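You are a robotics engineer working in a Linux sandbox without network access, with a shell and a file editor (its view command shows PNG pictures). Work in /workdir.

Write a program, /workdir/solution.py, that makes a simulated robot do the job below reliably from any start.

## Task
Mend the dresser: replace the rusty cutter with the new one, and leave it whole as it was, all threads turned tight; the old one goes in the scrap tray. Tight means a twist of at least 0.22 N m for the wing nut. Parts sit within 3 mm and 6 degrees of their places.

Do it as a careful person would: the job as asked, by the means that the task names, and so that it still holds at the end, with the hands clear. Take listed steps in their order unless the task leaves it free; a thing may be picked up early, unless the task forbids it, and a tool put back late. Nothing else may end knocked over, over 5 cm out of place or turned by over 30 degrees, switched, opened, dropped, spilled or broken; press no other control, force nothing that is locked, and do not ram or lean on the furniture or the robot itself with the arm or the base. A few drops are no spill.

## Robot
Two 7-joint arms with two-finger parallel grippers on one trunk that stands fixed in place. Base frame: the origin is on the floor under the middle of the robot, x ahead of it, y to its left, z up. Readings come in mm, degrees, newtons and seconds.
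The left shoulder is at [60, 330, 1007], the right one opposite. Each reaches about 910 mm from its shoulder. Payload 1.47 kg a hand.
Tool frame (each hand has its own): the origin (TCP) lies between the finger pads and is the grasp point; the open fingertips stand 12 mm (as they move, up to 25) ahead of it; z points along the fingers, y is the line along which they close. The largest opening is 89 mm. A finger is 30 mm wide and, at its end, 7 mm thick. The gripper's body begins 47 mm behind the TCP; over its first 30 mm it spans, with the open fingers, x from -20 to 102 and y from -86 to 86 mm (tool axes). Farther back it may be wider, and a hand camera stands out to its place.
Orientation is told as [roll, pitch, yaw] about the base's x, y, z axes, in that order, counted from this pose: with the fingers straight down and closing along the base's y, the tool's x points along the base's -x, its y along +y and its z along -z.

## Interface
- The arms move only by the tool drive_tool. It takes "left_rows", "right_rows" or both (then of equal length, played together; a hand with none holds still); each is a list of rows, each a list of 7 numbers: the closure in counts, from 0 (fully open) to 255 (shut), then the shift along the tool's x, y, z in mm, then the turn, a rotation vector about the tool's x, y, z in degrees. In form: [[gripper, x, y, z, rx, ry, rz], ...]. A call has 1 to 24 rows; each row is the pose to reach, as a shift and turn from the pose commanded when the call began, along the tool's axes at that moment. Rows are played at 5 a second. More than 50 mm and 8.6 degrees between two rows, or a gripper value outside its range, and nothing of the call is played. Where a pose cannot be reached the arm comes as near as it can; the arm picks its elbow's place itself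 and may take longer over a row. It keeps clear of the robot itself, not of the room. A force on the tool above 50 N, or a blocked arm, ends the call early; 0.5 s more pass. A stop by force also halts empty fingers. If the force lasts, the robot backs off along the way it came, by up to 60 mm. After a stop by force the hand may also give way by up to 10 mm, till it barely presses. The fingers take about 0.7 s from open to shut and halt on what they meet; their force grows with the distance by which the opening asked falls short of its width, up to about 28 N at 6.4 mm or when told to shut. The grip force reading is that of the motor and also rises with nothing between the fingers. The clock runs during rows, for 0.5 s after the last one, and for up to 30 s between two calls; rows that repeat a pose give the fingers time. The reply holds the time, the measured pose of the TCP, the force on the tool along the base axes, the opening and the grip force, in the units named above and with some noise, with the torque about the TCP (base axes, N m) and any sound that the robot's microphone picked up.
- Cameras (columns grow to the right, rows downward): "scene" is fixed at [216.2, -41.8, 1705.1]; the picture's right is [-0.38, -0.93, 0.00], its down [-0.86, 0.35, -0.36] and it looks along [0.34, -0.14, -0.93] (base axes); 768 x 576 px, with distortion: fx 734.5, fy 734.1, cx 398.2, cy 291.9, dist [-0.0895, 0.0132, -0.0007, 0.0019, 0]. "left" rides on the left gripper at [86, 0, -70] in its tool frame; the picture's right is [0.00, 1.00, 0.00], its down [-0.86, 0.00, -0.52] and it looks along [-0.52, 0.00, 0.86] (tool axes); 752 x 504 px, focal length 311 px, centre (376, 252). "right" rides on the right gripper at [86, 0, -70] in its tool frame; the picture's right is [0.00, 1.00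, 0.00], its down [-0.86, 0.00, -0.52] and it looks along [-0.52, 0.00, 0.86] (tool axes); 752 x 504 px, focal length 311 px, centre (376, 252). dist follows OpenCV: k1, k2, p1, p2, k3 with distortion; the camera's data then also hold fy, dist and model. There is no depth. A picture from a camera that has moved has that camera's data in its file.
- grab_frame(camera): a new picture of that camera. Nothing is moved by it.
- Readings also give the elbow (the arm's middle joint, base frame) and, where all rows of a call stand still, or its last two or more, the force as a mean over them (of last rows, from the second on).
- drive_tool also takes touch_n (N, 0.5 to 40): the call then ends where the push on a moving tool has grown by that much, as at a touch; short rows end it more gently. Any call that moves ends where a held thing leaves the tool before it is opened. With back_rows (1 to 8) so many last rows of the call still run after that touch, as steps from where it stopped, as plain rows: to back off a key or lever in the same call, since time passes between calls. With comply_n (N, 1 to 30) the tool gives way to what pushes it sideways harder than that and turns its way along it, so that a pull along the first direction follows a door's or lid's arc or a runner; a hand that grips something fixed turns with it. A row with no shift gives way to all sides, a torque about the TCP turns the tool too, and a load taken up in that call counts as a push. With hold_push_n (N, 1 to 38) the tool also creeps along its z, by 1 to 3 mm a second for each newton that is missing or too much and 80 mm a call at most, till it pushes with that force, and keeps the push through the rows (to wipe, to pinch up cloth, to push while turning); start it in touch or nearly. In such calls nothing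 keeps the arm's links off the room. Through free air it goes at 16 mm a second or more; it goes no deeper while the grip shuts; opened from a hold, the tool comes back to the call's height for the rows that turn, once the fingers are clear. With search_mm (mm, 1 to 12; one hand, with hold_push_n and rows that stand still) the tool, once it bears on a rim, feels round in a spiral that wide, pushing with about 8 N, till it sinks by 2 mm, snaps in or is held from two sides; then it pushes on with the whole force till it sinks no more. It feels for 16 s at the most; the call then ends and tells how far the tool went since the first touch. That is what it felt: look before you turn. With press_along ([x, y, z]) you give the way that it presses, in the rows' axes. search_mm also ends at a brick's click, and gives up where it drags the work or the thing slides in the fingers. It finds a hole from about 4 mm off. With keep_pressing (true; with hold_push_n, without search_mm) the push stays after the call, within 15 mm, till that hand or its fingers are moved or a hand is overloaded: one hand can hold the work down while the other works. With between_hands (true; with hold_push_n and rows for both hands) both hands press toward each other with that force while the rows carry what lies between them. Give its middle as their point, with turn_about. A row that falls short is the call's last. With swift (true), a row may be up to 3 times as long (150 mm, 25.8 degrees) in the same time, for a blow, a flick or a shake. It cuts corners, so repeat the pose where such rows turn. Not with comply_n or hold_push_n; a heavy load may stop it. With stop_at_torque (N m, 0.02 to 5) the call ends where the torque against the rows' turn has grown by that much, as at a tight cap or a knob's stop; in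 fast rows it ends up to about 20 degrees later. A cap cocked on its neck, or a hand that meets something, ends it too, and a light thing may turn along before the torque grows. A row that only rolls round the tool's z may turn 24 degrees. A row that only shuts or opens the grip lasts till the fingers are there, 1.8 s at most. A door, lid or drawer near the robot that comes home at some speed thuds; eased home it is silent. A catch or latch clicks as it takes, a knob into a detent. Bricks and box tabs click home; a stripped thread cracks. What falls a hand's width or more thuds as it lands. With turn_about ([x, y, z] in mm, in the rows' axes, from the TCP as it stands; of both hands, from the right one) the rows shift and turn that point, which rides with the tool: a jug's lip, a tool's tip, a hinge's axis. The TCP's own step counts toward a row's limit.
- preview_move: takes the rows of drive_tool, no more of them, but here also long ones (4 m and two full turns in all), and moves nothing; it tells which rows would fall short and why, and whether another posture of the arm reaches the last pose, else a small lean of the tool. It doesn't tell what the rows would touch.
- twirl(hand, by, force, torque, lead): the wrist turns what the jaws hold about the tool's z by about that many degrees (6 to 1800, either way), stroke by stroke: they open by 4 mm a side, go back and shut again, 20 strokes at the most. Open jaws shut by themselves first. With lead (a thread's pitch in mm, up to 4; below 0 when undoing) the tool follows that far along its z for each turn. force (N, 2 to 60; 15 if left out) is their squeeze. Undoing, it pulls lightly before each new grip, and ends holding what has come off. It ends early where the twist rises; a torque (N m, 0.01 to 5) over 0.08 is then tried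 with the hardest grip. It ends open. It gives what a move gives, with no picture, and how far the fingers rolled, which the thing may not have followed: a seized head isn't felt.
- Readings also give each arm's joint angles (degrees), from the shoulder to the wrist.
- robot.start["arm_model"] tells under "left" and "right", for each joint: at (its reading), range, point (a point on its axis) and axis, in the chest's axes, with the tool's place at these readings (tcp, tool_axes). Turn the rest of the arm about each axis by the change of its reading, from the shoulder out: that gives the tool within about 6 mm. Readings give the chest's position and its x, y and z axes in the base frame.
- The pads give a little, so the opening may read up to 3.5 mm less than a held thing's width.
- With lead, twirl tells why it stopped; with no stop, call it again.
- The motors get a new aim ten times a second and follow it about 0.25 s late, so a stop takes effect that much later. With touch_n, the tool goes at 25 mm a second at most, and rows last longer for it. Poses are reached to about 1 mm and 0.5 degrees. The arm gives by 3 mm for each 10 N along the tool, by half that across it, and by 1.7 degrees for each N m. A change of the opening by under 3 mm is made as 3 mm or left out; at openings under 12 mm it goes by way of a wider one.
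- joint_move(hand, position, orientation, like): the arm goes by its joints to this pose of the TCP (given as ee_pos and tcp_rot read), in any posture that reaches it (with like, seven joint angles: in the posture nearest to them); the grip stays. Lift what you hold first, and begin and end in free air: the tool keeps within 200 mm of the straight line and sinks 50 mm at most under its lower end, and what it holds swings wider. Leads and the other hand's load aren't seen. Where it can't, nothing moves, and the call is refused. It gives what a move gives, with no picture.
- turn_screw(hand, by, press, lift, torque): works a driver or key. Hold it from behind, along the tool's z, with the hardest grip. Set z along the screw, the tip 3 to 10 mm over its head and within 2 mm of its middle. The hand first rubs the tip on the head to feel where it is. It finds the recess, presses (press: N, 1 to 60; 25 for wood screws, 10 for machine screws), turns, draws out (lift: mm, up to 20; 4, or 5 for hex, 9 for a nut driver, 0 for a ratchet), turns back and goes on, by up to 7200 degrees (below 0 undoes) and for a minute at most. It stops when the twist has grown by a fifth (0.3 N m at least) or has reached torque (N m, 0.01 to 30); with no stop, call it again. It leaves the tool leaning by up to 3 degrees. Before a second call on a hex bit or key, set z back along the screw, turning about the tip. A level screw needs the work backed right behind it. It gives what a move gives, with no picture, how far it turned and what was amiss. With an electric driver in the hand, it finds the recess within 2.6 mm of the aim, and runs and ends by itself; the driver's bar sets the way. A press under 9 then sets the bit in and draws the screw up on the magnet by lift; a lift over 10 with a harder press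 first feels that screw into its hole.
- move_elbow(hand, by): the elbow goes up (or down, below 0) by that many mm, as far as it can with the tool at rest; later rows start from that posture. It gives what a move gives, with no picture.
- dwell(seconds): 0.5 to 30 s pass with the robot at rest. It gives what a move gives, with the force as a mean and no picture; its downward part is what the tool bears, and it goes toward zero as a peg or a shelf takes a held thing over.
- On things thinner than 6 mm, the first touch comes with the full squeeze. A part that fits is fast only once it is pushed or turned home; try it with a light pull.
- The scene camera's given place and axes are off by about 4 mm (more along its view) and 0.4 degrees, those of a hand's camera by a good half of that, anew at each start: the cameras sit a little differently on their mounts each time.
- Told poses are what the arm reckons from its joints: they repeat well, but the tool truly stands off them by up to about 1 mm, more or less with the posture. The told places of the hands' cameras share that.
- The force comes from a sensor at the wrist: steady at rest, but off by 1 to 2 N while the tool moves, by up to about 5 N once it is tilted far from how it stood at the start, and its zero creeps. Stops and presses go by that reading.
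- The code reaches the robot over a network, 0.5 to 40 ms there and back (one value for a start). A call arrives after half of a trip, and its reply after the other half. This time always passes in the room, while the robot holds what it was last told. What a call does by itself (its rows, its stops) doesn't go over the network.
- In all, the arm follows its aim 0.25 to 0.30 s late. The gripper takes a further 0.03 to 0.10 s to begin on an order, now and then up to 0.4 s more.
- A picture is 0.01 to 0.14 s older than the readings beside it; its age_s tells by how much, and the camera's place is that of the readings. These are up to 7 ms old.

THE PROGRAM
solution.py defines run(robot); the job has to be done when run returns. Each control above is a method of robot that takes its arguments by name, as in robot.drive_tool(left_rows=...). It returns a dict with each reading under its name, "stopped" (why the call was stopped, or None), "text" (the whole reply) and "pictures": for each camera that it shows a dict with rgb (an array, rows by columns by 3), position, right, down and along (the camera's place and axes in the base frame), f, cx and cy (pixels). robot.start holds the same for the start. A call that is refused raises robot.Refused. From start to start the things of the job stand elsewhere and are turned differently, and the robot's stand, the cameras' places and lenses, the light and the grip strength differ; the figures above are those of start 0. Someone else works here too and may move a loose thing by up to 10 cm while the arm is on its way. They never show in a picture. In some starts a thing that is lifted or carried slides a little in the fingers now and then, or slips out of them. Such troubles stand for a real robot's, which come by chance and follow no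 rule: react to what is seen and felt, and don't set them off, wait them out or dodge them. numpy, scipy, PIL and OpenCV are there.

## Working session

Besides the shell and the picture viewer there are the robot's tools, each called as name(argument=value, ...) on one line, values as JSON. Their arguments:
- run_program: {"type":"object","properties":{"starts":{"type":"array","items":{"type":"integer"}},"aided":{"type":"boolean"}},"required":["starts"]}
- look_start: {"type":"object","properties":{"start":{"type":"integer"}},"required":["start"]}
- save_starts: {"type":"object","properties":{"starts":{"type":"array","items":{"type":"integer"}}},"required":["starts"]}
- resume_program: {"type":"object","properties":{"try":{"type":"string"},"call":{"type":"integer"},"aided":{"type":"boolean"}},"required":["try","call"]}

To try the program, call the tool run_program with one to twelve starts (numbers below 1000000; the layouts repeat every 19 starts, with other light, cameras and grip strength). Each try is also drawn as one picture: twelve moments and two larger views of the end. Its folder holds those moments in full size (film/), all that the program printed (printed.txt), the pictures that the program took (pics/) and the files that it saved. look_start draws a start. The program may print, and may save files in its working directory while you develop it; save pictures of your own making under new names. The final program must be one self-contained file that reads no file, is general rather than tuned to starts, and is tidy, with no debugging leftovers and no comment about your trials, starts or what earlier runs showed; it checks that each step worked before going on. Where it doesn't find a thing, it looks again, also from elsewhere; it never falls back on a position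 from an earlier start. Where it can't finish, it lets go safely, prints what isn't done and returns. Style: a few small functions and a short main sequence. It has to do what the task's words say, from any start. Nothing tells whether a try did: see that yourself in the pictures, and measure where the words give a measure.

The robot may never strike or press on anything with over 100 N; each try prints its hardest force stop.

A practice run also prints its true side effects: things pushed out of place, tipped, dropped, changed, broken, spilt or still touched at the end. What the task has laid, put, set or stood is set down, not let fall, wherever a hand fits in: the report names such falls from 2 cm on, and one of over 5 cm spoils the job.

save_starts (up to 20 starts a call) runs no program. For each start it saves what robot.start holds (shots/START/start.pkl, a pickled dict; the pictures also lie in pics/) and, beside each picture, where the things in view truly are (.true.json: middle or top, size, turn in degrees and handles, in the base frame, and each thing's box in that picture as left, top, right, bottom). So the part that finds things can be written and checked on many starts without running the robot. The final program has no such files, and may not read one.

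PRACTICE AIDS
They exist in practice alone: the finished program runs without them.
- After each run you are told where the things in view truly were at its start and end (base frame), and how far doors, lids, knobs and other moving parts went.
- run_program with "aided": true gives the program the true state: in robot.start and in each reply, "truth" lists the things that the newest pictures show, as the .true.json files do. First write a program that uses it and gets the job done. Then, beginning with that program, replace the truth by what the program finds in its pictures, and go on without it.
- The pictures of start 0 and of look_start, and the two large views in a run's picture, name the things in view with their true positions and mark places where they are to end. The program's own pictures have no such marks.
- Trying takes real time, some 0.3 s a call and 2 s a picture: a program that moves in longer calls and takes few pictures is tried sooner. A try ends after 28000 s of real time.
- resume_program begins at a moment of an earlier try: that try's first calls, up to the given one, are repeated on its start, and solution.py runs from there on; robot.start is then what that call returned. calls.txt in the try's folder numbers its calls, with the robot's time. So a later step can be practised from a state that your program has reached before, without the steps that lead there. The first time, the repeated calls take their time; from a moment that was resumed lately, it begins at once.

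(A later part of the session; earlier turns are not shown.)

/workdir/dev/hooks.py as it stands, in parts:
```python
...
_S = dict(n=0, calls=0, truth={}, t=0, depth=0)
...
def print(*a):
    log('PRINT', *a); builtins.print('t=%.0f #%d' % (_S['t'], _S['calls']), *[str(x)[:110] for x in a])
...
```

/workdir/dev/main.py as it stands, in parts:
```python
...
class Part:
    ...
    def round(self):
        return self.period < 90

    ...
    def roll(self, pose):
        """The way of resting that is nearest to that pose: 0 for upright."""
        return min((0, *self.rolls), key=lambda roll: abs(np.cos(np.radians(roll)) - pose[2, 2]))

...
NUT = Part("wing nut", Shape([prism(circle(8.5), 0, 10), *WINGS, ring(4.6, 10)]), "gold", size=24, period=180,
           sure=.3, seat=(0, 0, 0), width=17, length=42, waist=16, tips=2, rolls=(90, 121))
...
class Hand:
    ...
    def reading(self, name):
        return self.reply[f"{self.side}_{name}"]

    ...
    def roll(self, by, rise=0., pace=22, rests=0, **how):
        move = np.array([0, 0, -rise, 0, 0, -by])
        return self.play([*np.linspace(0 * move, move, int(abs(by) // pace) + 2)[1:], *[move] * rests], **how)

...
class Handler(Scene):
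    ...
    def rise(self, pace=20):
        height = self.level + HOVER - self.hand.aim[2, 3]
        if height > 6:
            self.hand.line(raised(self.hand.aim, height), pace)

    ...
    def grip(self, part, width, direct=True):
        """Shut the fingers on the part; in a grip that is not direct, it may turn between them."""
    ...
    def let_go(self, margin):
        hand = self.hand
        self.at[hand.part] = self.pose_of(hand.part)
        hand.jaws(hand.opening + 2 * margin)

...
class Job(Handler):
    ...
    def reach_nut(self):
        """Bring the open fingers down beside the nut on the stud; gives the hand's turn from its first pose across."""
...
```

```bash
cd /workdir; sed -n 760,1213p dev/main.py
```

```text
        return [frame(roomy[:3, 3] - tight[:3, 3]) @ tight, goal] if min(here, there) < 70 else [goal]

    def low_way(self, goal, margin):
        """Rows of poses that bring the held part over the goal as low as the things on the way allow."""
        way = [frame(self.hand.aim[:3, 3], yaw_of(self.hand.aim)) @ DOWN]
        for end in self.route(goal):
            start, turn = way[-1], wrist(way[-1]) - wrist(end)
            turn += wrap(yaw_of(end) - yaw_of(start) - turn)
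            shares = np.linspace(0, 1, int(max(apart(start, end), abs(turn)) / 6) + 2)[1:]
            way += [frame((start + (end - start) * s)[:3, 3], yaw_of(start) + turn * s) @ DOWN for s in shares]
        heights = ndimage.maximum_filter1d([self.headroom(tool, margin)[2, 3] for tool in way], 7)
        way = [raised(tool, height - tool[2, 3]) for tool, height in zip(way, heights)]
        return [pose for start, end in zip([self.hand.aim] + way, way) for pose in steps(start, end, 10)]


# ---------------------------------------------------------------- handling

HOVER, SEARCH = 135, 210        # the TCP's height over the bench between things, and when looking for one
LOW, MARGIN = 36, 12            # a carried part's least height over the bench, and its distance from things
LEAN_BACK, LEAN_OVER = -58, 30  # how far the tool can lean either way with its fingertips on the bench


def leaning(part, pose, lean):
    """The tool pose that grips a fallen part by a corner of the fingertips, swung with it to that lean."""
    waist = put(pose, (0, 0, part.waist))
    depth = min(waist[2] - part.foot(pose)[2] - 1.2, 7)
    corner = frame(pitch=lean - LEAN_BACK) @ frame((.4 * depth, 0, -depth), pitch=LEAN_BACK)
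    return frame(waist, yaw_of(pose) + 90) @ corner @ DOWN @ frame((15, 0, -tip_reach(part.length)))


class Handler(Scene):
    """Moves the hand about the scene, and the parts with it."""

    def rise(self, pace=20):
        height = self.level + HOVER - self.hand.aim[2, 3]
        if height > 6:
            self.hand.line(raised(self.hand.aim, height), pace)

    def go(self, tool, height=HOVER):
        """Travel to that height over a pose."""
        self.rise()
        for goal in self.route(raised(tool, self.level + height - tool[2, 3])):
            if norm(between(self.hand.aim, goal)) > .5:
                self.hand.travel(goal)

    def carry(self, tool):
        """Bring the held part over a pose, low and slowly; after a touch, go on higher up."""
        hand = self.hand
        for margin in (MARGIN, 2 * MARGIN, 4 * MARGIN):
            hand.line(self.headroom(hand.aim, margin), 5)
            if not hand.follow(self.low_way(tool, margin), touch_n=6):
                return
        raise Setback(f"something is in the way of the {hand.part.name}")

    def snagged(self):
        self.snags.append(self.hand.aim)
        return Setback("something is under the hand")

    def lower(self, goal):
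        if self.hand.meets(goal, 5, push=6):
            raise self.snagged()

    def locate(self, part):
        """The part's pose; if that is not known, look for it from several sides, first where it was lost."""
        last = self.lost.get(part, self.dresser[:3, 3])
        spots = self.dresser[:3, 3] - (55, 0, 0) + grid(110, 110) * (.5, 1, 1)
        for spot in [last, *sorted(spots, key=lambda spot: norm(spot - last))[:6]]:
            for side in sorted(self.across(), key=lambda side: abs(wrist(side) - wrist(self.hand.aim))):
                tool = frame((*spot[:2], self.level + SEARCH), yaw_of(side)) @ DOWN @ frame((40, 0, 0))
                if self.at[part] is None and self.merit(tool, 89, part) > 0:
                    self.go(tool, SEARCH)
                    self.hand.jaws(0 if self.hand.part else 89)
                    self.observe()
        if self.at[part] is None:
            raise Setback(f"the {part.name} is not in sight")
        return self.at[part]

    def approach(self, part, move):
        """Move up to the part's pose till it is seen to stay put, from elsewhere if it does not show from there."""
        for _ in range(5):
            pose = self.locate(part)
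            move(pose)
            if not self.on_stud(part) and part not in self.observe() and self.at[part] is not None:
                self.lose(part)
            if norm(part.foot(self.locate(part)) - part.foot(pose)) < 12:
                return self.at[part]
        raise Setback(f"the {part.name} does not stay in its place")

    def grip(self, part, width, direct=True):
        """Shut the fingers on the part; in a grip that is not direct, it may turn between them."""
        hand, pose = self.hand, self.at[part]
        if direct and not self.on_stud(part) and not part.roll(pose):
            self.observe(parts=[part])
            if self.at[part] is None or apart(self.at[part], pose) > 4:
                raise Setback(f"the {part.name} is no longer between the fingers")
        hand.jaws(0)
        if not (width - 4 if direct else 5) < hand.opening < width + 3:
            hand.jaws(max(width, hand.opening) + 12)
            self.lose(part)
            raise Setback(f"the fingers did not close on the {part.name}")
        hand.part, hand.grasp = part, inv(hand.aim) @ self.at[part]
        self.lost.pop(part, None)

    def let_go(self, margin):
        hand = self.hand
        self.at[hand.part] = self.pose_of(hand.part)
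        hand.jaws(hand.opening + 2 * margin)

    def take(self, part):
        """Grip a part where it is; tells whether the grip suits mounting."""
        self.fallen.discard(part)
        pose = self.approach(part, lambda pose: self.go(self.choose_grip(part, pose)[0]))
        tool, opening, width, direct = self.choose_grip(part, pose)
        self.go(tool)
        self.hand.jaws(opening)
        self.lower(tool)
        self.grip(part, width, direct)
        return direct

    def touch_down(self, tool):
        """Lower the held part till it rests, which is early if it has slid in the fingers, and let go."""
        hand = self.hand
        if not hand.meets(raised(tool, -6), 2, push=3) or hand.aim[2, 3] - tool[2, 3] > 14:
            raise self.snagged()
        self.let_go(6)

    def set_down(self, spot, **how):
        """Set the held part down there and see where it is."""
        part, tool = self.hand.part, self.placing(spot, **how)
        self.carry(tool)
        self.touch_down(tool)
        self.at[part] = part.resting(spot, yaw_of(self.at[part]), part.roll(self.at[part]))
        self.rise()
        self.observe()
        return self.locate(part)

    def lay_for_righting(self):
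        """Lay the held, fallen part before the chest with its foot to the left, where the hand can lean both ways."""
        hand, part = self.hand, self.hand.part
        roll = part.roll(self.pose_of(part))

        def merit(spot):
            back, over = (leaning(part, part.resting(spot, 0, roll), lean) for lean in (LEAN_BACK, LEAN_OVER))
            fits = min(self.merit(tool, part.length + 12, part) for tool in (back, raised(over, 10)))
            return fits + 10 * (fits > 0) - .04 * norm(spot[:2] - (350, -50))

        spots, room = self.spots(15)
        yaw = yaw_of(hand.aim) - yaw_of(self.pose_of(part)) - yaw_of(self.dresser)
        return self.set_down(max(spots[np.argsort(-room)[:120]], key=merit), yaws=[yaw])

    def stand_up(self, part):
        """Grip the fallen part with the tool leaning back, swing it over till it is nearly upright and set it down."""
        hand, pose = self.hand, self.lay_for_righting()
        if not part.roll(pose) or abs(yaw_of(pose)) > 25:
            return
        back, over = (leaning(part, pose, lean) for lean in (LEAN_BACK, min(LEAN_OVER, part.roll(pose) - 78)))
        self.go(frame(part.foot(pose), yaw_of(back)) @ DOWN)
        hand.jaws(part.length + 14)
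        hand.line(raised(back, 60), 15)
        self.lower(back)
        self.grip(part, part.length)
        over = raised(over, self.level - part.foot(over @ hand.grasp)[2])
        hand.line(raised(back, LOW), 5)
        hand.line(raised(over, LOW), 5)
        self.touch_down(over)
        self.lose(part)
        self.straighten()
        self.observe()

    def straighten(self):
        """Lift the empty hand clear and set its fingers straight down."""
        self.rise(10)
        upright = frame(self.hand.aim[:3, 3], yaw_of(self.hand.aim)) @ DOWN
        if norm(between(self.hand.aim, upright)) > 3:
            self.hand.line(upright, 10)

    def recover(self):
        """After a setback: set down what is held, and lift the empty hand clear."""
        hand = self.hand
        if self.chart is None:
            return
        if hand.part and hand.opening < 5:
            self.fallen.add(hand.part)
            self.lose(hand.part)
            hand.jaws(30)
        elif hand.part and self.on_stud(hand.part):
            self.let_go(8)
        elif hand.part:
            self.set_down(self.free_spot())
        self.straighten()


# ---------------------------------------------------------------- the job

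LOOKOUTS = [[(440, -230, 200), (520, -300, 270), (520, -60, 90)], [(400, -60, 200), (560, -130, 270), (500, 60, 110)],
            [(380, -350, 200), (560, -380, 280), (600, -200, 80)]]
LOOKOUT_HEIGHT = 1090
TIGHT = .55  # N m


class Job(Handler):
    def __init__(self, robot):
        super().__init__(Hand(robot, "right"))
        self.idle = Hand(robot, "left")

    # ---- surveying

    def overlook(self):
        """Find the dresser from high up; gives the views that were taken."""
        hand = self.hand
        self.idle.line(frame((330, 380, LOOKOUT_HEIGHT + 30)) @ UNTURNED, 35)
        hand.jaws(89)
        hand.line(frame((400, -230, LOOKOUT_HEIGHT + 10), yaw_of(hand.aim)) @ DOWN, 35)
        for lookouts in LOOKOUTS:
            views = []
            for x, y, yaw in lookouts:
                hand.travel(frame((x, y, LOOKOUT_HEIGHT), yaw) @ DOWN)
                views.append(hand.look())
            score, pose = guess_dresser(views)
            if score > .7:
                self.dresser, seen = calibrate(views, pose, 50)
                if len(seen) >= 2:
                    return views
        raise Setback("the dresser is not in sight")

    def feel_bench(self):
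        """The height at which the shut fingers touch the bare bench."""
        hand, spot = self.hand, frame(self.free_spot(), yaw_of(self.across()[0])) @ DOWN
        self.go(spot)
        hand.jaws(0)
        self.lower(raised(spot, 55))
        if not hand.meets(spot, 1.5, push=3) or abs(hand.tool[2, 3] - tip_reach(0) - self.level) > 15:
            raise self.snagged()
        level = hand.tool[2, 3] - tip_reach(0)
        self.rise()
        hand.jaws(89)
        return level

    def survey(self):
        """Find the dresser, feel the bench's height, measure both from close by and find the loose things."""
        views, close = self.overlook(), []
        self.chart, self.at = Chart(views, raised(self.dresser, -STAND)[:3, 3]), {TRAY: None, NEW: None}
        self.dresser = raised(self.dresser, self.feel_bench() - self.level)
        for tool in self.across():
            self.go(tool, STAND + 58)
            close.append(self.hand.look())
        self.dresser, seen = calibrate(views + close, self.dresser, .1)
        if not all(view in seen for view in close):
            raise Setback("the dresser's head is not clear from close by")
        self.chart = Chart(views, raised(self.dresser, -STAND)[:3, 3])
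        self.at.update({part: self.seat(part) for part in (NUT, PLATE, OLD)})
        for view in views[::-1]:
            self.observe(view, [part for part in (TRAY, NEW) if self.at[part] is None])
        for part in (TRAY, NEW):
            self.locate(part)

    # ---- taking apart

    def reach_nut(self):
        """Bring the open fingers down beside the nut on the stud; gives the hand's turn from its first pose across."""
        first = self.across()[0]
        turned = (yaw_of(first) - yaw_of(self.at[NUT]) + 12) % 180 - 12
        tool = raised(first @ frame(yaw=turned), self.at[NUT][2, 3] - first[2, 3] + 2.5 + tip_reach(NUT.width))
        self.go(tool)
        self.hand.jaws(NUT.length + 12)
        self.lower(tool)
        return turned

    def comes_free(self):
        """Whether the gripped nut follows a light pull."""
        start = self.hand.tool[2, 3]
        self.hand.roll(0, rise=3, rests=3)
        free = self.hand.tool[2, 3] - start > 1.5
        self.hand.roll(0, rise=-3)
        return free

    def unscrew(self):
        hand, turn = self.hand, self.reach_nut()
        for _ in range(20):
            self.grip(NUT, NUT.width)
            hand.roll(turn, PITCH * turn / 360)
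            if self.pose_of(NUT)[2, 3] - self.dresser[2, 3] > THREAD_TOP - 2 and self.comes_free():
                return
            self.let_go(18)
            turn = 180
            hand.roll(-turn)
        raise Setback("the wing nut does not come off")

    def lay_aside(self, part):
        if part.foot(self.locate(part))[2] < self.level + 1:
            return
        if part is NUT and self.on_stud(NUT):
            self.unscrew()
        else:
            self.take(part)
        self.set_down(self.free_spot())

    def scrap(self):
        self.locate(TRAY)
        if not self.in_tray(OLD.foot(self.locate(OLD))) or OLD in self.fallen:
            self.take(OLD)
            tray = self.approach(TRAY, lambda pose: self.carry(self.placing(put(pose, (0, 0, TRAY_FLOOR)))))
            if not self.in_tray(OLD.foot(self.set_down(put(tray, (0, 0, TRAY_FLOOR))))):
                raise Setback("the rusty cutter is not in the tray")

    # ---- putting together

    def take_to_mount(self, part):
        """Grip a part in the way that suits mounting, first moving it or standing it up if need be."""
        for _ in range(4):
            if self.take(part):
                return
            if part.roll(self.pose_of(part)):
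                self.stand_up(part)
            else:
                self.set_down(self.free_spot())
        raise Setback(f"the {part.name} cannot be gripped upright")

    def sight_held(self):
        """See how the part sits in the fingers and, while the dresser's head is bare, where that is from here."""
        part, view = self.hand.part, self.hand.look()
        pose, pads = view.tool @ self.hand.grasp, view.tool @ frame((0, 0, 20))
        shifts, found = grid(9, 1) * (1, .25, 1) @ view.tool[:3, :3].T, []
        for slide in (0, 5, -5, 10):
            guesses = [pads @ frame((0, 0, slide), pitch=pitch) @ inv(pads) @ pose @ frame(yaw=yaw)
                       for pitch in (0, 5, -5, 10, -10) for yaw in ((0,) if part is PLATE else (-7.5, 0, 7.5))]
            score, place = match(view, part, guesses, shifts, (), (3, 1, 2, .5, 4, 6), view.tool)
            found.append((score - .04 * bool(slide), place))
        score, pose = best(found)
        if score < part.sure:
            raise Setback(f"the {part.name} sits askew in the fingers")
        self.hand.grasp = inv(view.tool) @ pose
        if part is NEW:
            self.align(view)

    def over_stud(self, part, height, twist=0.):
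        """The tool pose that holds the part upright over the stud, its foot at that height in the dresser's frame."""
        spin = wrap(yaw_of(self.across()[0]) - yaw_of(self.dresser @ inv(self.hand.grasp)))
        spin = round(spin / part.period) * part.period
        return self.dresser @ frame(yaw=twist) @ frame((*part.seat[:2], height), spin) @ inv(self.hand.grasp)

    def line_up(self, part):
        """Bring the held part in line just over the stud, by sight."""
        for _ in range(4):
            self.sight_held()
            goal = self.over_stud(part, STUD_TOP + MARGIN)
            if apart(self.hand.aim, goal) < 5:
                return
            self.hand.line(goal, 5)

    def thread_on(self, part, depth):
        """Lower the held part over the stud till its foot rests at that height in the dresser's frame."""
        hand = self.hand
        self.carry(self.over_stud(part, 0))
        for twist in (0, 1.5, -1.5, 0):
            self.line_up(part)
            hand.line(self.over_stud(part, STUD_TOP + 4, twist), 4)
            goal = self.over_stud(part, depth, twist)
            hand.line(raised(goal, -3), 2, touch_n=6)
            if hand.tool[2, 3] - goal[2, 3] > 3:
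                hand.play(np.zeros((4, 6)), hold_push_n=8, search_mm=4)
            if hand.tool[2, 3] - goal[2, 3] < 3:
                return
            hand.line(raised(hand.aim, STUD_TOP + MARGIN - depth + goal[2, 3] - hand.aim[2, 3]), 4)
        raise Setback(f"the {part.name} does not go onto the stud")

    def seated(self, part, height):
        """Whether a picture from above shows the part on the stud at that height, within 3 mm and 4 degrees."""
        view = self.hand.look()
        guesses = [self.dresser @ frame((*part.seat[:2], height), yaw) for yaw in part.turns()]
        score, pose = match(view, part, guesses, grid(2, 1), self.others(part))
        self.lose(part)
        if score < part.sure:
            return False
        self.at[part], off = pose, between(self.seat(part), pose)
        return norm(off[:2]) < 3 and (part is not PLATE or abs(off[5]) < 4)

    def mount(self, part):
        depth = THREAD_TOP if part is NUT else part.seat[2]
        self.locate(part)
        if self.on_stud(part):
            self.go(self.across()[0])
            if part is NUT or self.seated(part, depth) and part not in self.fallen:
                return
        self.take_to_mount(part)
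        self.thread_on(part, depth)
        self.let_go(8)
        self.rise(10)
        if not self.seated(part, depth):
            raise Setback(f"the {part.name} does not sit in its place")

    def tighten(self, turn):
        """Turn the gripped nut on by that much; tells whether it got tight on the way."""
        hand, end = self.hand, yaw_of(self.hand.aim) - turn
        while turn > 1:
            room = self.pose_of(NUT)[2, 3] - self.dresser[2, 3]
            if hand.roll(-turn, -min(PITCH * turn / 360, room), pace=12, stop_at_torque=.15):
                for _ in range(14):
                    hand.roll(-4, pace=2, rests=3)
                    if hand.reading("moment")[2] > TIGHT:
                        return True
            turn = wrap(yaw_of(hand.aim) - end - 90) + 90
        return False

    def screw_on(self):
        self.mount(NUT)
        turn = 180 - self.reach_nut()
        for _ in range(20):
            self.grip(NUT, NUT.width)
            tight = self.tighten(turn)
            self.let_go(18)
            if tight:
                self.rise(10)
                if not self.seated(NUT, 0):
                    raise Setback("the wing nut is not down on the plate")
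                return
            turn = 180
            self.hand.roll(turn)
        raise Setback("the wing nut does not get tight")


def persist(job, step):
    """Try a step, again after each setback unless the same one keeps coming; tells whether it worked."""
    troubles = []
    for _ in range(14):
        try:
            if troubles:
                job.recover()
            step()
            return True
        except (Setback, job.hand.robot.Refused) as trouble:
            print("Setback:", trouble)
            troubles.append(str(trouble))
        if troubles[-5:] == troubles[-1:] * 5:
            break
    return False


def run(robot):
    job = Job(robot)
    plan = [("find the dresser, the new cutter and the tray", job.survey),
            ("take the wing nut off", lambda: job.lay_aside(NUT)),
            ("take the side plate off", lambda: job.lay_aside(PLATE)),
            ("put the rusty cutter in the scrap tray", job.scrap),
            ("fit the new cutter", lambda: job.mount(NEW)),
            ("put the side plate back", lambda: job.mount(PLATE)),
            ("screw the wing nut on tight", job.screw_on),
            ("see that the rusty cutter is still in the tray", job.scrap)]
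    for index, (_, step) in enumerate(plan):
        if not persist(job, step):
            persist(job, job.recover)
            print("Not done:", "; ".join(name for name, _ in plan[index:]))
            return
    print("The dresser is mended.")
```

```bash
cd /workdir; ls runs | tail -30; cat dev/x1.py; cat dev/hooks.py
```

```text
024_start2
024_start7
025_start1
025_start10
025_start11
025_start12
025_start3
025_start4
025_start5
025_start9
026_start11
026_start13
026_start14
026_start15
026_start16
026_start4
026_start5
026_start9
027_start100
027_start101
027_start102
027_start103
027_start104
027_start105
027_start106
027_start107
027_start108
027_start109
027_start110
027_start111

def run(robot):
    job = Job(robot)
    persist(job, job.survey); persist(job, lambda: job.lay_aside(NUT)); persist(job, lambda: job.lay_aside(PLATE))
    parts = [NUT, NEW, NUT, PLATE]
    for n in range(28):
        if not parts: break
        part = parts[n % len(parts)]
        try:
            job.take(part); job.go(job.over_stud(part, 0)); job.set_down(job.free_spot())
        except Setback as e:
            z = job.hand.tool[:3, 3]
            try:
                job.recover(); job.locate(part); ok = 'found'
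            except Setback:
                ok = 'LOST'; parts = [p for p in parts if p is not part]
            t = [t for t in _S['truth'] if t['name'] == part.name]
            print(n, str(e)[4:30], z.round(), ok, t and (t[0]['centre'], t[0]['tilt']))


# ===== development hooks
import builtins, pickle, time, functools
np.set_printoptions(suppress=True, linewidth=200, precision=1)
_S = dict(n=0, calls=0, truth={}, t=0, depth=0)
def log(*a):
    with open('log.txt', 'a') as f: builtins.print('%6.1f #%d' % (_S['t'], _S['calls']), ' ' * _S['depth'], *a, file=f)
def print(*a):
    log('PRINT', *a); builtins.print('t=%.0f #%d' % (_S['t'], _S['calls']), *[str(x)[:110] for x in a])
def fmt(x):
    if isinstance(x, Part): return x.name
    if isinstance(x, np.ndarray) and x.shape == (4, 4): return '<%s y%.1f t%.1f>' % (x[:3, 3].round(1), yaw_of(x), np.degrees(np.arccos(np.clip(x[2, 2], -1, 1))))
    if isinstance(x, (list, tuple)): return '(' + ', '.join(fmt(y) for y in x[:8]) + ')'
    if isinstance(x, (float, np.floating)): return '%.2f' % x
    if isinstance(x, (View, Job, Hand, Shape)): return '.'
    return str(x)
def trace(owner, name, enter=True, nargs=9):
    f = owner[name] if isinstance(owner, dict) else getattr(owner, name)
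    @functools.wraps(f)
    def g(*a, **k):
        if enter: log('>', name, *[fmt(x) for x in a[:nargs]])
        _S['depth'] += 1
        try: r = f(*a, **k)
        finally: _S['depth'] -= 1
        if r is not None or not enter: log('<', name, *([] if enter else [fmt(x) for x in a[:nargs]]), '=', fmt(r))
        return r
    if isinstance(owner, dict): owner[name] = g
    else: setattr(owner, name, g)
for n in 'survey feel_bench take set_down unscrew scrap thread_on screw_on recover mount stand_up lay_aside carry touch_down'.split():
    if hasattr(Job, n): trace(Job, n)
for n in 'free_spot choose_grip comes_free seated detect'.split():
    if hasattr(Job, n): trace(Job, n, False, 3)
trace(globals(), 'match', False, 2); trace(globals(), 'guess_dresser', False, 0); trace(globals(), 'calibrate', False, 0)
_sh = Job.sight_held
def _sh2(self):
    _sh(self); log('grasp', between(DOWN, self.hand.grasp), 'dresser', fmt(self.dresser))
Job.sight_held = _sh2
class Spy:
    def __init__(s, r): s._r = r; s.start = r.start; s.Refused = r.Refused
    def __getattr__(s, name):
        def f(**k):
            r = getattr(s._r, name)(**k); _S['calls'] += 1; r0 = r
            if name == 'grab_frame':
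                r = {**_S.get('last', s.start), **r}
            else: _S['last'] = r
            _S['t'] = r['time']
            snd = [l for l in r['text'].split('\n') if 'sound' in l or 'heard' in l]
            if name == 'grab_frame':
                _S['n'] += 1; _S['truth'] = r.get('truth') or []; d = dict(r['pictures']['right']); d.update(p=np.array(r['right_ee_pos']), R=(frame((0, 0, 0), *r['right_tcp_rot'][::-1]) @ UNTURNED)[:3, :3], opening=r['right_opening'], truth=r.get('truth'))
                j = _S.get('job')
                if j is not None: d['state'] = dict(mount=j.hand.mount.copy(), wood=j.hand.wood.copy(), dresser=j.dresser, level=None if j.dresser is None else j.level, at={p.name: v for p, v in j.at.items() if p is not j.hand.part}, held=j.hand.part and j.hand.part.name, grasp=j.hand.grasp)
                ok, jpg = cv2.imencode('.png', d.pop('rgb')); d['png'] = jpg
                pickle.dump(d, open('v%02d.pkl' % _S['n'], 'wb'))
                log('PIC', _S['n'], r['right_ee_pos'], r['right_tcp_rot'], ' '.join('%s%s/%s/%s' % (t['name'][:4], t['centre'], t.get('yaw'), t.get('tilt')) for t in r.get('truth') or [] if 'centre' in t and t['name'][:4] in ('wing', 'side', 'rust', 'new ', 'scra')))
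            else:
                how = {a: b for a, b in k.items() if a in ('touch_n', 'stop_at_torque', 'search_mm', 'hold_push_n', 'comply_n')}
                log('.', name[:5], how or '', r['right_ee_pos'], r['right_tcp_rot'], 'F', r['right_wrist_force'], 'M', r['right_moment'][2], 'o', r['right_opening'], 'el', int(r['right_elbow'][1]), (r['stopped'] or '')[:150], *snd)
            return r0
        return f
_init = Job.__init__
def _init2(self, robot): _init(self, robot); _S['job'] = self
Job.__init__ = _init2
_run = run
def run(robot):
    t = time.process_time(); _run(Spy(robot)); log('cpu', time.process_time() - t)
```

```bash
cd /workdir/dev; cat > x3.py <<'EOF'

_main_run = run
def run(robot):
    _main_run(robot)
    job = _S['job']; hand = job.hand
    job.reach_nut(); job.grip(NUT, NUT.width)
    ms = []
    for _ in range(16):
        hand.roll(1.5, pace=2, rests=3); ms.append(round(hand.reading("moment")[2], 2))
    print('undo', ms)
    job.let_go(18); job.rise()
EOF
cat main.py x3.py hooks.py > ../solution.py; for r in 100 101 102 103 104 105 106 108 109 110 111; do echo $r $(grep -n "stop_at_torque" ../runs/027_start$r/log.txt | tail -1 | cut -d: -f1 | xargs -I{} awk 'NR>={} && NR<{}+16' ../runs/027_start$r/log.txt | grep -o "M [-0-9.]* o [0-9.]*" | awk '{printf "%s ", $2}'); done
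```

```text
100 -0.08 0.09 0.13 0.15 0.2 0.3 0.34 0.42 0.36 0.52 0.72 0.02 0.0
101 -0.14 0.09 0.08 0.14 0.11 0.14 0.21 0.34 0.35 0.38 0.39 0.5 0.67 -0.01 -0.01
102 -0.11 0.11 0.23 0.21 0.2 0.26 0.54 0.54 0.69 0.0 -0.01
103 -0.1 0.07 0.11 0.15 0.16 0.13 0.22 0.36 0.49 0.38 0.42 0.72 0.0 0.0
104 -0.11 0.08 0.11 0.19 0.16 0.36 0.43 0.47 0.53 0.45 0.68 -0.01 -0.01
105 -0.07 0.1 0.12 0.17 0.15 0.23 0.19 0.26 0.53 0.57 0.0 0.01
106 -0.05 0.15 0.43 0.86 0.0 0.0
108 -0.1 0.09 0.13 0.14 0.17 0.21 0.24 0.45 0.31 0.54 0.68 -0.01 0.0
109 -0.07 0.14 0.15 0.21 0.32 0.37 0.38 0.48 0.49 0.7 0.01 -0.01
110 -0.11 0.11 0.16 0.17 0.21 0.27 0.31 0.36 0.42 0.57 -0.01 -0.01
111 -0.09 0.07 0.1 0.09 0.13 0.17 0.26 0.25 0.49 0.36 0.65 -0.01 -0.01
```

run_program(starts=[112,113,114,115], aided=true)

```text
start 112: the program ran to its end; ended at 551 s after 262 calls; force stops 0; side effects: none; picture: runs/028_start112/film.png
truly, at the start (base frame, mm): new cutter middle [530.0, -363.0, 770.0], turned 171.0 degrees; side plate middle [610.0, -230.0, 828.0], turned -90.0 degrees; wing nut middle [610.0, -248.0, 842.0], turned -90.0 degrees; rusty cutter middle [610.0, -248.0, 814.0], turned -90.0 degrees; scrap tray top [635.0, -362.0, 764.0], turned -90.0 degrees; scrap tray middle [635.0, -362.0, 774.0], turned -90.0 degrees
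truly, at the end (base frame, mm): new cutter middle [610.0, -248.0, 814.0], turned -90.0 degrees; side plate middle [610.0, -230.0, 828.0], turned -90.0 degrees; wing nut middle [610.0, -248.0, 842.0], turned 48.0 degrees; rusty cutter middle [636.0, -363.0, 774.0], turned -180.0 degrees; scrap tray top [635.0, -362.0, 764.0], turned -90.0 degrees; scrap tray middle [635.0, -362.0, 774.0], turned -90.0 degrees; leaflet middle [830.0, -223.0, 893.0], turned -87.0 degrees; microfibre cloth middle [621.0, 179.0, 763.0], its own corners [[447.0, 340.0, 763.0], [462.0, 16.0, 764.0], [785.0, 25.0, 763.0], [770.0, 348.0, 765.0]], 100% lying open
t=336 #159 Setback: the wing nut is no longer between the fingers
t=521 #240 The dresser is mended.
t=549 #260 undo [-0.04, -0.03, -0.02, -0.05, 0.02, -0.04, -0.01, 0.0, -0.04, -0.09, -0.1, -0.09, -0.11, -0.16, -0.21, -0.27]

start 113: the program ran to its end; ended at 522 s after 257 calls; force stops 0; side effects: none; picture: runs/028_start113/film.png
truly, at the start (base frame, mm): new cutter middle [656.0, -248.0, 770.0], turned -114.0 degrees; side plate middle [560.0, -130.0, 828.0], turned -90.0 degrees; wing nut middle [560.0, -148.0, 842.0], turned -90.0 degrees; rusty cutter middle [560.0, -148.0, 814.0], turned -90.0 degrees; scrap tray top [451.0, -121.0, 764.0], turned 16.0 degrees; scrap tray middle [451.0, -121.0, 774.0], turned 16.0 degrees; microfibre cloth middle [571.0, 279.0, 763.0], its own corners [[397.0, 440.0, 763.0], [412.0, 116.0, 764.0], [735.0, 125.0, 763.0], [720.0, 448.0, 765.0]], 100% lying open
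truly, at the end (base frame, mm): new cutter middle [560.0, -148.0, 814.0], turned -157.0 degrees; side plate middle [560.0, -130.0, 828.0], turned -90.0 degrees; wing nut middle [560.0, -148.0, 842.0], turned -132.0 degrees; rusty cutter middle [452.0, -121.0, 774.0], turned -75.0 degrees; scrap tray top [451.0, -121.0, 764.0], turned 16.0 degrees; scrap tray middle [451.0, -121.0, 774.0], turned 16.0 degrees; leaflet middle [809.0, -127.0, 893.0], turned -88.0 degrees; microfibre cloth middle [571.0, 279.0, 763.0], its own corners [[397.0, 440.0, 763.0], [412.0, 116.0, 764.0], [735.0, 125.0, 763.0], [720.0, 448.0, 765.0]], 100% lying open
t=491 #235 The dresser is mended.
t=519 #255 undo [-0.04, -0.04, -0.02, 0.0, -0.01, -0.02, -0.02, -0.03, -0.06, -0.06, -0.1, -0.11, -0.15, -0.12, -0.18, -0.28]

start 114: the program ran to its end; ended at 502 s after 251 calls; force stops 0; side effects: none; picture: runs/028_start114/film.png
truly, at the start (base frame, mm): new cutter middle [466.0, -275.0, 770.0], turned 118.0 degrees; side plate middle [610.0, -130.0, 828.0], turned -90.0 degrees; wing nut middle [610.0, -148.0, 842.0], turned -90.0 degrees; rusty cutter middle [610.0, -148.0, 814.0], turned -90.0 degrees; scrap tray top [582.0, -278.0, 764.0], turned 124.0 degrees; scrap tray middle [582.0, -278.0, 774.0], turned 124.0 degrees; microfibre cloth middle [621.0, 279.0, 763.0], its own corners [[447.0, 440.0, 763.0], [462.0, 116.0, 764.0], [785.0, 125.0, 763.0], [770.0, 448.0, 765.0]], 100% lying open
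truly, at the end (base frame, mm): new cutter middle [610.0, -148.0, 814.0], turned 180.0 degrees; side plate middle [610.0, -130.0, 828.0], turned -90.0 degrees; wing nut middle [610.0, -148.0, 842.0], turned -137.0 degrees; rusty cutter middle [583.0, -279.0, 774.0], turned -150.0 degrees; scrap tray top [582.0, -278.0, 764.0], turned 124.0 degrees; scrap tray middle [582.0, -278.0, 774.0], turned 124.0 degrees; leaflet middle [795.0, -134.0, 893.0], turned -94.0 degrees; microfibre cloth middle [621.0, 279.0, 763.0], its own corners [[447.0, 440.0, 763.0], [462.0, 116.0, 764.0], [785.0, 125.0, 763.0], [770.0, 448.0, 765.0]], 100% lying open
t=472 #229 The dresser is mended.
t=500 #249 undo [-0.05, -0.02, -0.05, 0.02, -0.01, 0.02, 0.01, -0.03, 0.0, -0.08, -0.07, -0.1, -0.15, -0.19, -0.22, -0.24]

start 115: the program ran to its end; ended at 562 s after 265 calls; force stops 0; side effects: none; picture: runs/028_start115/film.png
truly, at the start (base frame, mm): new cutter middle [521.0, -283.0, 770.0], turned 95.0 degrees; side plate middle [610.0, -130.0, 828.0], turned -90.0 degrees; wing nut middle [610.0, -148.0, 842.0], turned -90.0 degrees; rusty cutter middle [610.0, -148.0, 814.0], turned -90.0 degrees; scrap tray top [501.0, -132.0, 764.0], turned -109.0 degrees; scrap tray middle [501.0, -132.0, 774.0], turned -109.0 degrees
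truly, at the end (base frame, mm): new cutter middle [610.0, -149.0, 814.0], turned 44.0 degrees; side plate middle [610.0, -130.0, 828.0], turned -90.0 degrees; wing nut middle [610.0, -148.0, 842.0], turned 40.0 degrees; rusty cutter middle [499.0, -132.0, 774.0], turned -30.0 degrees; scrap tray top [501.0, -132.0, 764.0], turned -109.0 degrees; scrap tray middle [501.0, -132.0, 774.0], turned -109.0 degrees; leaflet middle [876.0, -130.0, 893.0], turned -94.0 degrees; microfibre cloth middle [621.0, 279.0, 763.0], its own corners [[447.0, 440.0, 763.0], [462.0, 116.0, 764.0], [785.0, 125.0, 763.0], [770.0, 448.0, 765.0]], 100% lying open
t=310 #145 Setback: the side plate is no longer between the fingers
t=532 #244 The dresser is mended.
t=559 #263 undo [0.0, -0.04, -0.01, -0.02, 0.02, 0.02, -0.01, 0.01, -0.07, -0.09, -0.06, -0.12, -0.08, -0.1, -0.22, -0.41]
```

```bash
cd /workdir/dev; tail -5 ../runs/028_start112/calls.txt | cut -c1-200; grep "PIC" ../runs/028_start112/log.txt | tail -3 | cut -c1-300;  grep "PIC" ../runs/028_start115/log.txt | tail -3| cut -c1-300; tail -45 ../runs/028_start115/log.txt | cut -c1-150
cat > ../solution.py <<'EOF'
def run(robot):
    out = []
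    for n in range(24):
        r = robot.drive_tool(right_rows=[[255, 0, 0, 0, 0, 0, -1.5]] * 4)
        out.append((round(r["right_tcp_rot"][2]), r["right_moment"][2]))
    print(out)
EOF
```

```text
258 546.3 s drive_tool
259 547.7 s drive_tool
260 549.0 s drive_tool
261 550.4 s drive_tool
262 551.4 s drive_tool
 377.9 #170     PIC 22 [610.1, -248.5, 885.4] [0.0, 0.0, -90.8] new [610.0, -248.0, 814.0]/-90.0/0 side[610.0, -230.0, 828.0]/-90.0/0 wing[610.0, -247.0, 869.0]/90.0/0 rust[636.0, -363.0, 774.0]/-180.0/0 scra[635.0, -362.0, 774.0]/-90.0/0
 385.6 #175     PIC 23 [610.3, -248.2, 895.0] [0.3, 0.2, -90.2] new [610.0, -248.0, 814.0]/-90.0/0 side[610.0, -230.0, 828.0]/-90.0/0 wing[610.0, -248.0, 850.0]/90.0/0 rust[636.0, -363.0, 774.0]/-180.0/0 scra[635.0, -362.0, 774.0]/-90.0/0
 520.6 #240    PIC 24 [609.5, -248.7, 896.1] [-0.1, 0.2, -157.4] new [610.0, -248.0, 814.0]/-90.0/0 side[611.0, -230.0, 828.0]/-90.0/0 wing[610.0, -248.0, 842.0]/47.0/0 rust[636.0, -363.0, 774.0]/-180.0/0 scra[635.0, -362.0, 774.0]/-90.0/0
 387.8 #172     PIC 22 [609.8, -149.2, 887.8] [-0.1, 0.2, -90.1] new [610.0, -149.0, 814.0]/44.0/0 side[610.0, -130.0, 828.0]/-90.0/0 wing[610.0, -147.0, 872.0]/99.0/0 rust[499.0, -132.0, 774.0]/-30.0/0 scra[501.0, -132.0, 774.0]/-109.0/0
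 395.2 #177     PIC 23 [610.6, -148.3, 894.4] [0.2, -1.2, -98.7] new [610.0, -149.0, 814.0]/44.0/0 side[610.0, -130.0, 828.0]/-90.0/0 wing[610.0, -148.0, 850.0]/91.0/0 rust[499.0, -132.0, 774.0]/-30.0/0 scra[501.0, -132.0, 774.0]/-109.0/0
 531.8 #244    PIC 24 [609.5, -148.7, 895.3] [0.1, -0.1, -165.9] new [610.0, -149.0, 814.0]/44.0/0 side[610.0, -130.0, 828.0]/-90.0/0 wing[610.0, -148.0, 842.0]/39.0/0 rust[499.0, -132.0, 774.0]/-30.0/0 scra[501.0, -132.0, 774.0]/-109.0/0
 504.6 #227   . drive  [610.0, -149.0, 859.7] [0.0, 0.0, 89.9] F [0.0, -0.5, -1.0] M 0.01 o 52.8 el -83 
 507.0 #228   . drive  [609.9, -149.7, 859.8] [-0.2, 0.1, -89.6] F [-0.1, -0.4, -0.9] M 0.0 o 52.8 el -128 
 508.3 #229   . drive  [610.0, -149.4, 859.8] [-0.2, 0.1, -89.7] F [0.1, 0.0, -0.5] M 0.0 o 16.8 el -128 
 509.7 #230   . drive {'stop_at_torque': 0.15} [609.7, -149.3, 859.9] [-0.1, 0.0, -121.7] F [0.0, 0.0, -0.7] M -0.08 o 16.5 el -114 stopped in row 4 (
 511.5 #231   . drive  [609.9, -149.1, 859.9] [-0.1, 0.0, -125.4] F [0.3, -0.4, -0.9] M 0.07 o 16.8 el -112 
 513.2 #232   . drive  [609.9, -149.1, 859.9] [-0.1, 0.1, -129.5] F [-0.6, -0.2, -1.0] M 0.13 o 16.8 el -112 
 515.0 #233   . drive  [609.9, -149.0, 859.9] [0.0, 0.1, -133.3] F [1.0, -0.2, -0.7] M 0.13 o 16.8 el -110 
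 516.8 #234   . drive  [609.9, -149.0, 859.9] [0.0, 0.1, -137.4] F [-0.7, -0.5, -0.6] M 0.16 o 16.8 el -108 
 518.5 #235   . drive  [609.9, -149.0, 859.9] [0.0, 0.1, -141.3] F [0.4, -0.7, -0.8] M 0.29 o 16.8 el -107 
 520.3 #236   . drive  [610.0, -149.0, 859.9] [-0.1, 0.1, -145.3] F [-1.0, -0.2, -0.3] M 0.3 o 16.8 el -107 
 522.0 #237   . drive  [610.0, -148.9, 859.9] [-0.1, 0.0, -149.0] F [-0.8, -0.6, -0.8] M 0.29 o 17.2 el -106 
 523.8 #238   . drive  [610.0, -148.9, 859.9] [-0.1, 0.0, -153.1] F [0.3, -1.0, -1.2] M 0.43 o 17.2 el -105 
 525.5 #239   . drive  [610.0, -148.9, 859.9] [0.0, 0.0, -156.7] F [-1.6, -0.9, 0.2] M 0.43 o 17.5 el -105 
 527.3 #240   . drive  [610.0, -148.9, 859.9] [0.0, -0.1, -160.4] F [-1.5, -0.5, 0.8] M 0.54 o 17.5 el -104 
 529.1 #241   . drive  [610.1, -148.8, 859.9] [0.1, -0.1, -164.4] F [1.3, -0.4, -0.7] M 0.79 o 18.0 el -103 
 530.4 #242   . drive  [610.1, -148.8, 859.9] [0.1, -0.2, -165.9] F [-0.5, -0.4, -0.9] M 0.0 o 54.5 el -102 
 531.8 #243   . drive  [609.5, -148.7, 895.3] [0.1, -0.1, -165.9] F [0.0, -0.6, -0.9] M 0.0 o 54.5 el -109 
 531.8 #244    PIC 24 [609.5, -148.7, 895.3] [0.1, -0.1, -165.9] new [610.0, -149.0, 814.0]/44.0/0 side[610.0, -130.0, 828.0]/-90.0/0 wing[610.0, -148
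 531.8 #244    < match . wing nut = (0.63, <[ 609.6 -150.6  831.8] y39.6 t0.0>)
 531.8 #244   < seated . wing nut 0 = True
 531.8 #244  > scrap .
 531.8 #244  PRINT The dresser is mended.
 533.7 #245  . joint  [609.8, -149.5, 895.1] [0.1, 0.0, -140.4] F [-0.5, 0.2, -0.8] M 0.0 o 54.5 el -146 
 535.9 #246  . drive {'touch_n': 6} [610.3, -149.6, 859.4] [0.1, 0.0, -140.4] F [-0.3, 0.0, -0.6] M 0.01 o 54.5 el -139 
 537.2 #247  . drive  [609.5, -149.0, 859.5] [0.0, -0.1, -140.4] F [-2.6, 1.4, -0.6] M 0.03 o 16.8 el -139 
 538.6 #248  . drive  [609.5, -148.9, 859.5] [0.0, -0.1, -138.9] F [-0.6, 0.6, -0.9] M 0.0 o 16.8 el -138 
 539.9 #249  . drive  [609.6, -148.9, 859.5] [-0.1, 0.0, -137.4] F [-1.6, 1.8, -1.1] M -0.04 o 16.8 el -140 
 541.3 #250  . drive  [609.7, -148.9, 859.5] [-0.1, 0.0, -136.0] F [-0.2, 0.6, -1.0] M -0.01 o 16.8 el -140 
 542.6 #251  . drive  [609.8, -148.8, 859.4] [-0.2, 0.0, -134.3] F [-2.1, 1.8, -0.7] M -0.02 o 16.8 el -141 
 544.0 #252  . drive  [609.7, -148.8, 859.5] [-0.1, -0.1, -133.1] F [-2.0, 1.7, -0.7] M 0.02 o 16.8 el -141 
 545.4 #253  . drive  [609.8, -148.8, 859.4] [-0.2, 0.0, -131.5] F [-2.1, 2.3, -0.6] M 0.02 o 16.8 el -142 
 546.7 #254  . drive  [609.7, -148.9, 859.4] [-0.3, 0.0, -129.9] F [-2.3, 1.9, -0.9] M -0.01 o 16.8 el -142 
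 548.1 #255  . drive  [609.6, -148.9, 859.4] [0.1, -0.2, -128.3] F [-1.2, 0.4, -1.1] M 0.01 o 16.5 el -143 
 549.4 #256  . drive  [609.5, -148.9, 859.4] [0.1, -0.2, -127.0] F [-0.3, 0.0, -1.0] M -0.07 o 16.5 el -144 
 550.8 #257  . drive  [609.6, -148.9, 859.4] [0.1, -0.2, -125.6] F [-0.7, 0.2, -0.7] M -0.09 o 16.5 el -144 
 552.1 #258  . drive  [609.6, -148.9, 859.4] [0.1, -0.2, -124.3] F [0.0, -0.1, -0.8] M -0.06 o 16.5 el -145 
 553.5 #259  . drive  [609.6, -148.9, 859.4] [0.1, -0.2, -122.9] F [-0.3, -0.1, -1.0] M -0.12 o 16.5 el -145 
 554.9 #260  . drive  [609.6, -148.9, 859.4] [0.1, -0.2, -121.3] F [0.2, -0.2, -0.8] M -0.08 o 16.8 el -145 
 556.2 #261  . drive  [609.6, -148.9, 859.4] [0.1, -0.2, -119.7] F [0.3, -0.2, -0.7] M -0.1 o 16.8 el -146 
 557.6 #262  . drive  [609.6, -148.8, 859.4] [0.1, -0.2, -118.5] F [0.7, 0.1, -0.8] M -0.22 o 16.8 el -146 
 558.9 #263  . drive  [609.7, -148.8, 859.3] [0.0, -0.2, -116.8] F [-2.9, 1.6, -0.1] M -0.41 o 16.8 el -147 
 558.9 #263  PRINT undo [0.0, -0.04, -0.01, -0.02, 0.02, 0.02, -0.01, 0.01, -0.07, -0.09, -0.06, -0.12, -0.08, -0.1, -0.22, -0.41]
 560.7 #264  . drive  [609.7, -148.8, 859.4] [0.0, -0.2, -117.0] F [-0.4, -0.3, -0.8] M 0.02 o 53.2 el -147 
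 561.7 #265  . drive  [609.4, -149.6, 895.5] [0.0, -0.1, -116.5] F [-0.2, -0.6, -1.1] M 0.0 o 53.2 el -154 
 561.7 #265  cpu 57.097792383
```

resume_program(try="028_start112", call=260)

```text
start 112: the program ran to its end; ended at 582 s after 24 calls; force stops 0; side effects: wd nut is still touched; picture: runs/029_start112/film.png
truly, at the start (base frame, mm): new cutter middle [530.0, -363.0, 770.0], turned 171.0 degrees; side plate middle [610.0, -230.0, 828.0], turned -90.0 degrees; wing nut middle [610.0, -248.0, 842.0], turned -90.0 degrees; rusty cutter middle [610.0, -248.0, 814.0], turned -90.0 degrees; scrap tray top [635.0, -362.0, 764.0], turned -90.0 degrees; scrap tray middle [635.0, -362.0, 774.0], turned -90.0 degrees
truly, at the end (base frame, mm): new cutter middle [610.0, -248.0, 814.0], turned -90.0 degrees; side plate middle [610.0, -230.0, 828.0], turned -90.0 degrees; wing nut middle [610.0, -248.0, 842.0], turned 86.0 degrees; rusty cutter middle [636.0, -363.0, 774.0], turned -180.0 degrees; scrap tray top [635.0, -362.0, 764.0], turned -90.0 degrees; scrap tray middle [635.0, -362.0, 774.0], turned -90.0 degrees; leaflet middle [830.0, -223.0, 893.0], turned -87.0 degrees; microfibre cloth middle [621.0, 179.0, 763.0], its own corners [[447.0, 340.0, 763.0], [462.0, 16.0, 764.0], [785.0, 25.0, 763.0], [770.0, 348.0, 765.0]], 100% lying open
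[(-108, -0.45), (-107, -0.38), (-105, -0.3), (-104, -0.29), (-102, -0.26), (-100, -0.23), (-99, -0.23), (-97, -0.22), (-96, -0.22), (-94, -0.18), (-93, -0.15), (-91, -0.12), (-90, -0.13), (-88, -0.09), (-87, -0.15), (-85, -0.09), (-84, -0.08), (-82, -0.08), (-81, -0.09), (-79, -0.08), (-78, -0.06), (-76, -0.05), (-74, -0.04), (-73, -0.05)]
```

resume_program(try="028_start114", call=249)

```text
start 114: the program ran to its end; ended at 532 s after 24 calls; force stops 0; side effects: wd nut is still touched; picture: runs/030_start114/film.png
truly, at the start (base frame, mm): new cutter middle [466.0, -275.0, 770.0], turned 118.0 degrees; side plate middle [610.0, -130.0, 828.0], turned -90.0 degrees; wing nut middle [610.0, -148.0, 842.0], turned -90.0 degrees; rusty cutter middle [610.0, -148.0, 814.0], turned -90.0 degrees; scrap tray top [582.0, -278.0, 764.0], turned 124.0 degrees; scrap tray middle [582.0, -278.0, 774.0], turned 124.0 degrees; microfibre cloth middle [621.0, 279.0, 763.0], its own corners [[447.0, 440.0, 763.0], [462.0, 116.0, 764.0], [785.0, 125.0, 763.0], [770.0, 448.0, 765.0]], 100% lying open
truly, at the end (base frame, mm): new cutter middle [610.0, -148.0, 814.0], turned -180.0 degrees; side plate middle [610.0, -130.0, 828.0], turned -90.0 degrees; wing nut middle [610.0, -148.0, 842.0], turned -100.0 degrees; rusty cutter middle [583.0, -279.0, 774.0], turned -150.0 degrees; scrap tray top [582.0, -278.0, 764.0], turned 124.0 degrees; scrap tray middle [582.0, -278.0, 774.0], turned 124.0 degrees; leaflet middle [795.0, -134.0, 893.0], turned -94.0 degrees; microfibre cloth middle [621.0, 279.0, 763.0], its own corners [[447.0, 440.0, 763.0], [462.0, 116.0, 764.0], [785.0, 125.0, 763.0], [770.0, 448.0, 765.0]], 100% lying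 open
[(-114, -0.58), (-112, -0.58), (-111, -0.49), (-109, -0.36), (-108, -0.36), (-106, -0.45), (-104, -0.39), (-103, -0.41), (-102, -0.37), (-100, -0.29), (-98, -0.26), (-97, -0.18), (-95, -0.25), (-94, -0.24), (-92, -0.14), (-91, -0.14), (-89, -0.1), (-88, -0.12), (-86, -0.1), (-85, -0.11), (-83, -0.07), (-82, -0.08), (-80, -0.06), (-79, -0.06)]
```

```bash
cd /workdir/dev; for r in 100 101 102 103 104 105 106 107 108 109 110 111; do echo $r $(grep "PIC" ../runs/027_start$r/log.txt | tail -2 | grep -o "wing\[[^]]*\]/[-0-9.]*"); done; grep -n "stop_at_torque" ../runs/027_start106/log.txt | tail -3 | cut -c1-260;  tail -14 ../runs/027_start106/log.txt | cut -c1-200
```

```text
100 wing[560.0, -198.0, 850.0]/89.0 wing[560.0, -198.0, 842.0]/41.0
101 wing[610.0, -198.0, 850.0]/-90.0 wing[610.0, -198.0, 842.0]/-139.0
102 wing[610.0, -198.0, 850.0]/89.0 wing[610.0, -198.0, 842.0]/42.0
103 wing[710.0, -148.0, 850.0]/90.0 wing[710.0, -148.0, 842.0]/42.0
104 wing[560.0, -248.0, 850.0]/-91.0 wing[560.0, -248.0, 842.0]/-141.0
105 wing[610.0, -198.0, 842.0]/48.0 wing[610.0, -198.0, 842.0]/48.0
106 wing[610.0, -198.0, 850.0]/90.0 wing[610.0, -198.0, 842.0]/30.0
107 wing[510.0, -248.0, 850.0]/89.0 wing[510.0, -248.0, 842.0]/41.0
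108 wing[610.0, -148.0, 850.0]/89.0 wing[610.0, -148.0, 842.0]/44.0
109 wing[510.0, -148.0, 850.0]/-91.0 wing[510.0, -148.0, 842.0]/-138.0
110 wing[660.0, -248.0, 850.0]/89.0 wing[660.0, -248.0, 842.0]/44.0
111 wing[660.0, -148.0, 850.0]/89.0 wing[660.0, -148.0, 842.0]/45.0
356: 502.7 #219   . drive {'stop_at_torque': 0.15} [609.9, -199.4, 860.1] [0.1, 0.3, 89.7] F [-3.9, -4.6, 0.2] M 0.1 o 16.6 el -93 
360: 509.2 #223   . drive {'stop_at_torque': 0.15} [609.9, -197.6, 859.8] [-0.2, -0.2, -99.4] F [-1.1, -0.8, -0.1] M -0.06 o 16.6 el -144 stopped in row 3 (right hand): the torque grew by the amount asked; the commanded pose is now the measured one
375: 534.9 #238   . drive {'stop_at_torque': 0.15} [610.1, -198.0, 859.5] [0.2, -0.3, -164.4] F [-0.7, -1.7, 0.4] M -0.05 o 16.3 el -118 stopped in row 3 (right hand): the torque grew by the amount asked; the commanded pose is now the measured one
 532.1 #236   . drive  [610.6, -197.6, 859.6] [0.3, -0.1, -150.6] F [3.0, -2.0, -0.4] M 0.44 o 17.0 el -123 
 533.9 #237   . drive  [610.5, -197.6, 859.6] [0.4, -0.1, -154.4] F [2.6, -2.2, 0.4] M 0.46 o 17.0 el -121 
 534.9 #238   . drive {'stop_at_torque': 0.15} [610.1, -198.0, 859.5] [0.2, -0.3, -164.4] F [-0.7, -1.7, 0.4] M -0.05 o 16.3 el -118 stopped in row 3 (right hand): the torque grew by the amount asked;
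 536.6 #239   . drive  [610.4, -198.0, 859.5] [0.2, -0.3, -167.8] F [0.4, -0.9, -0.3] M 0.15 o 16.6 el -117 
 538.4 #240   . drive  [610.2, -198.0, 859.5] [0.2, -0.3, -171.4] F [-0.3, -0.8, -0.2] M 0.43 o 16.6 el -116 
 540.1 #241   . drive  [610.1, -198.0, 859.5] [0.3, -0.4, -174.7] F [-2.4, -2.3, 1.6] M 0.86 o 18.1 el -116 
 541.9 #242   . drive  [610.2, -197.7, 859.6] [0.3, -0.5, -174.8] F [0.0, -0.4, -0.1] M 0.0 o 54.4 el -116 
 543.3 #243   . drive  [610.6, -198.0, 894.9] [0.2, 0.2, -176.0] F [0.2, -0.2, -0.2] M 0.0 o 54.4 el -121 
 543.3 #244    PIC 22 [610.6, -198.0, 894.9] [0.2, 0.2, -176.0] new [610.0, -198.0, 814.0]/112.0/0 side[610.0, -180.0, 828.0]/-90.0/0 wing[610.0, -198.0, 842.0]/30.0/0 rust[621.0, -290.0, 774.0]/-105.
 543.3 #244    < match . wing nut = (0.65, <[ 610.9 -197.6  831.9] y30.5 t0.0>)
 543.3 #244   < seated . wing nut 0 = True
 543.3 #244  > scrap .
 543.3 #244  PRINT The dresser is mended.
 543.3 #244  cpu 64.03102878
```

```bash
cd /workdir; cp dev/main.py dev/main_v5.py; cp dev/main.py solution.py; python -m pyflakes solution.py 2>&1 | head; awk 'length>120' solution.py | wc -l
```

```text
python3.13: No module named pyflakes
0
```

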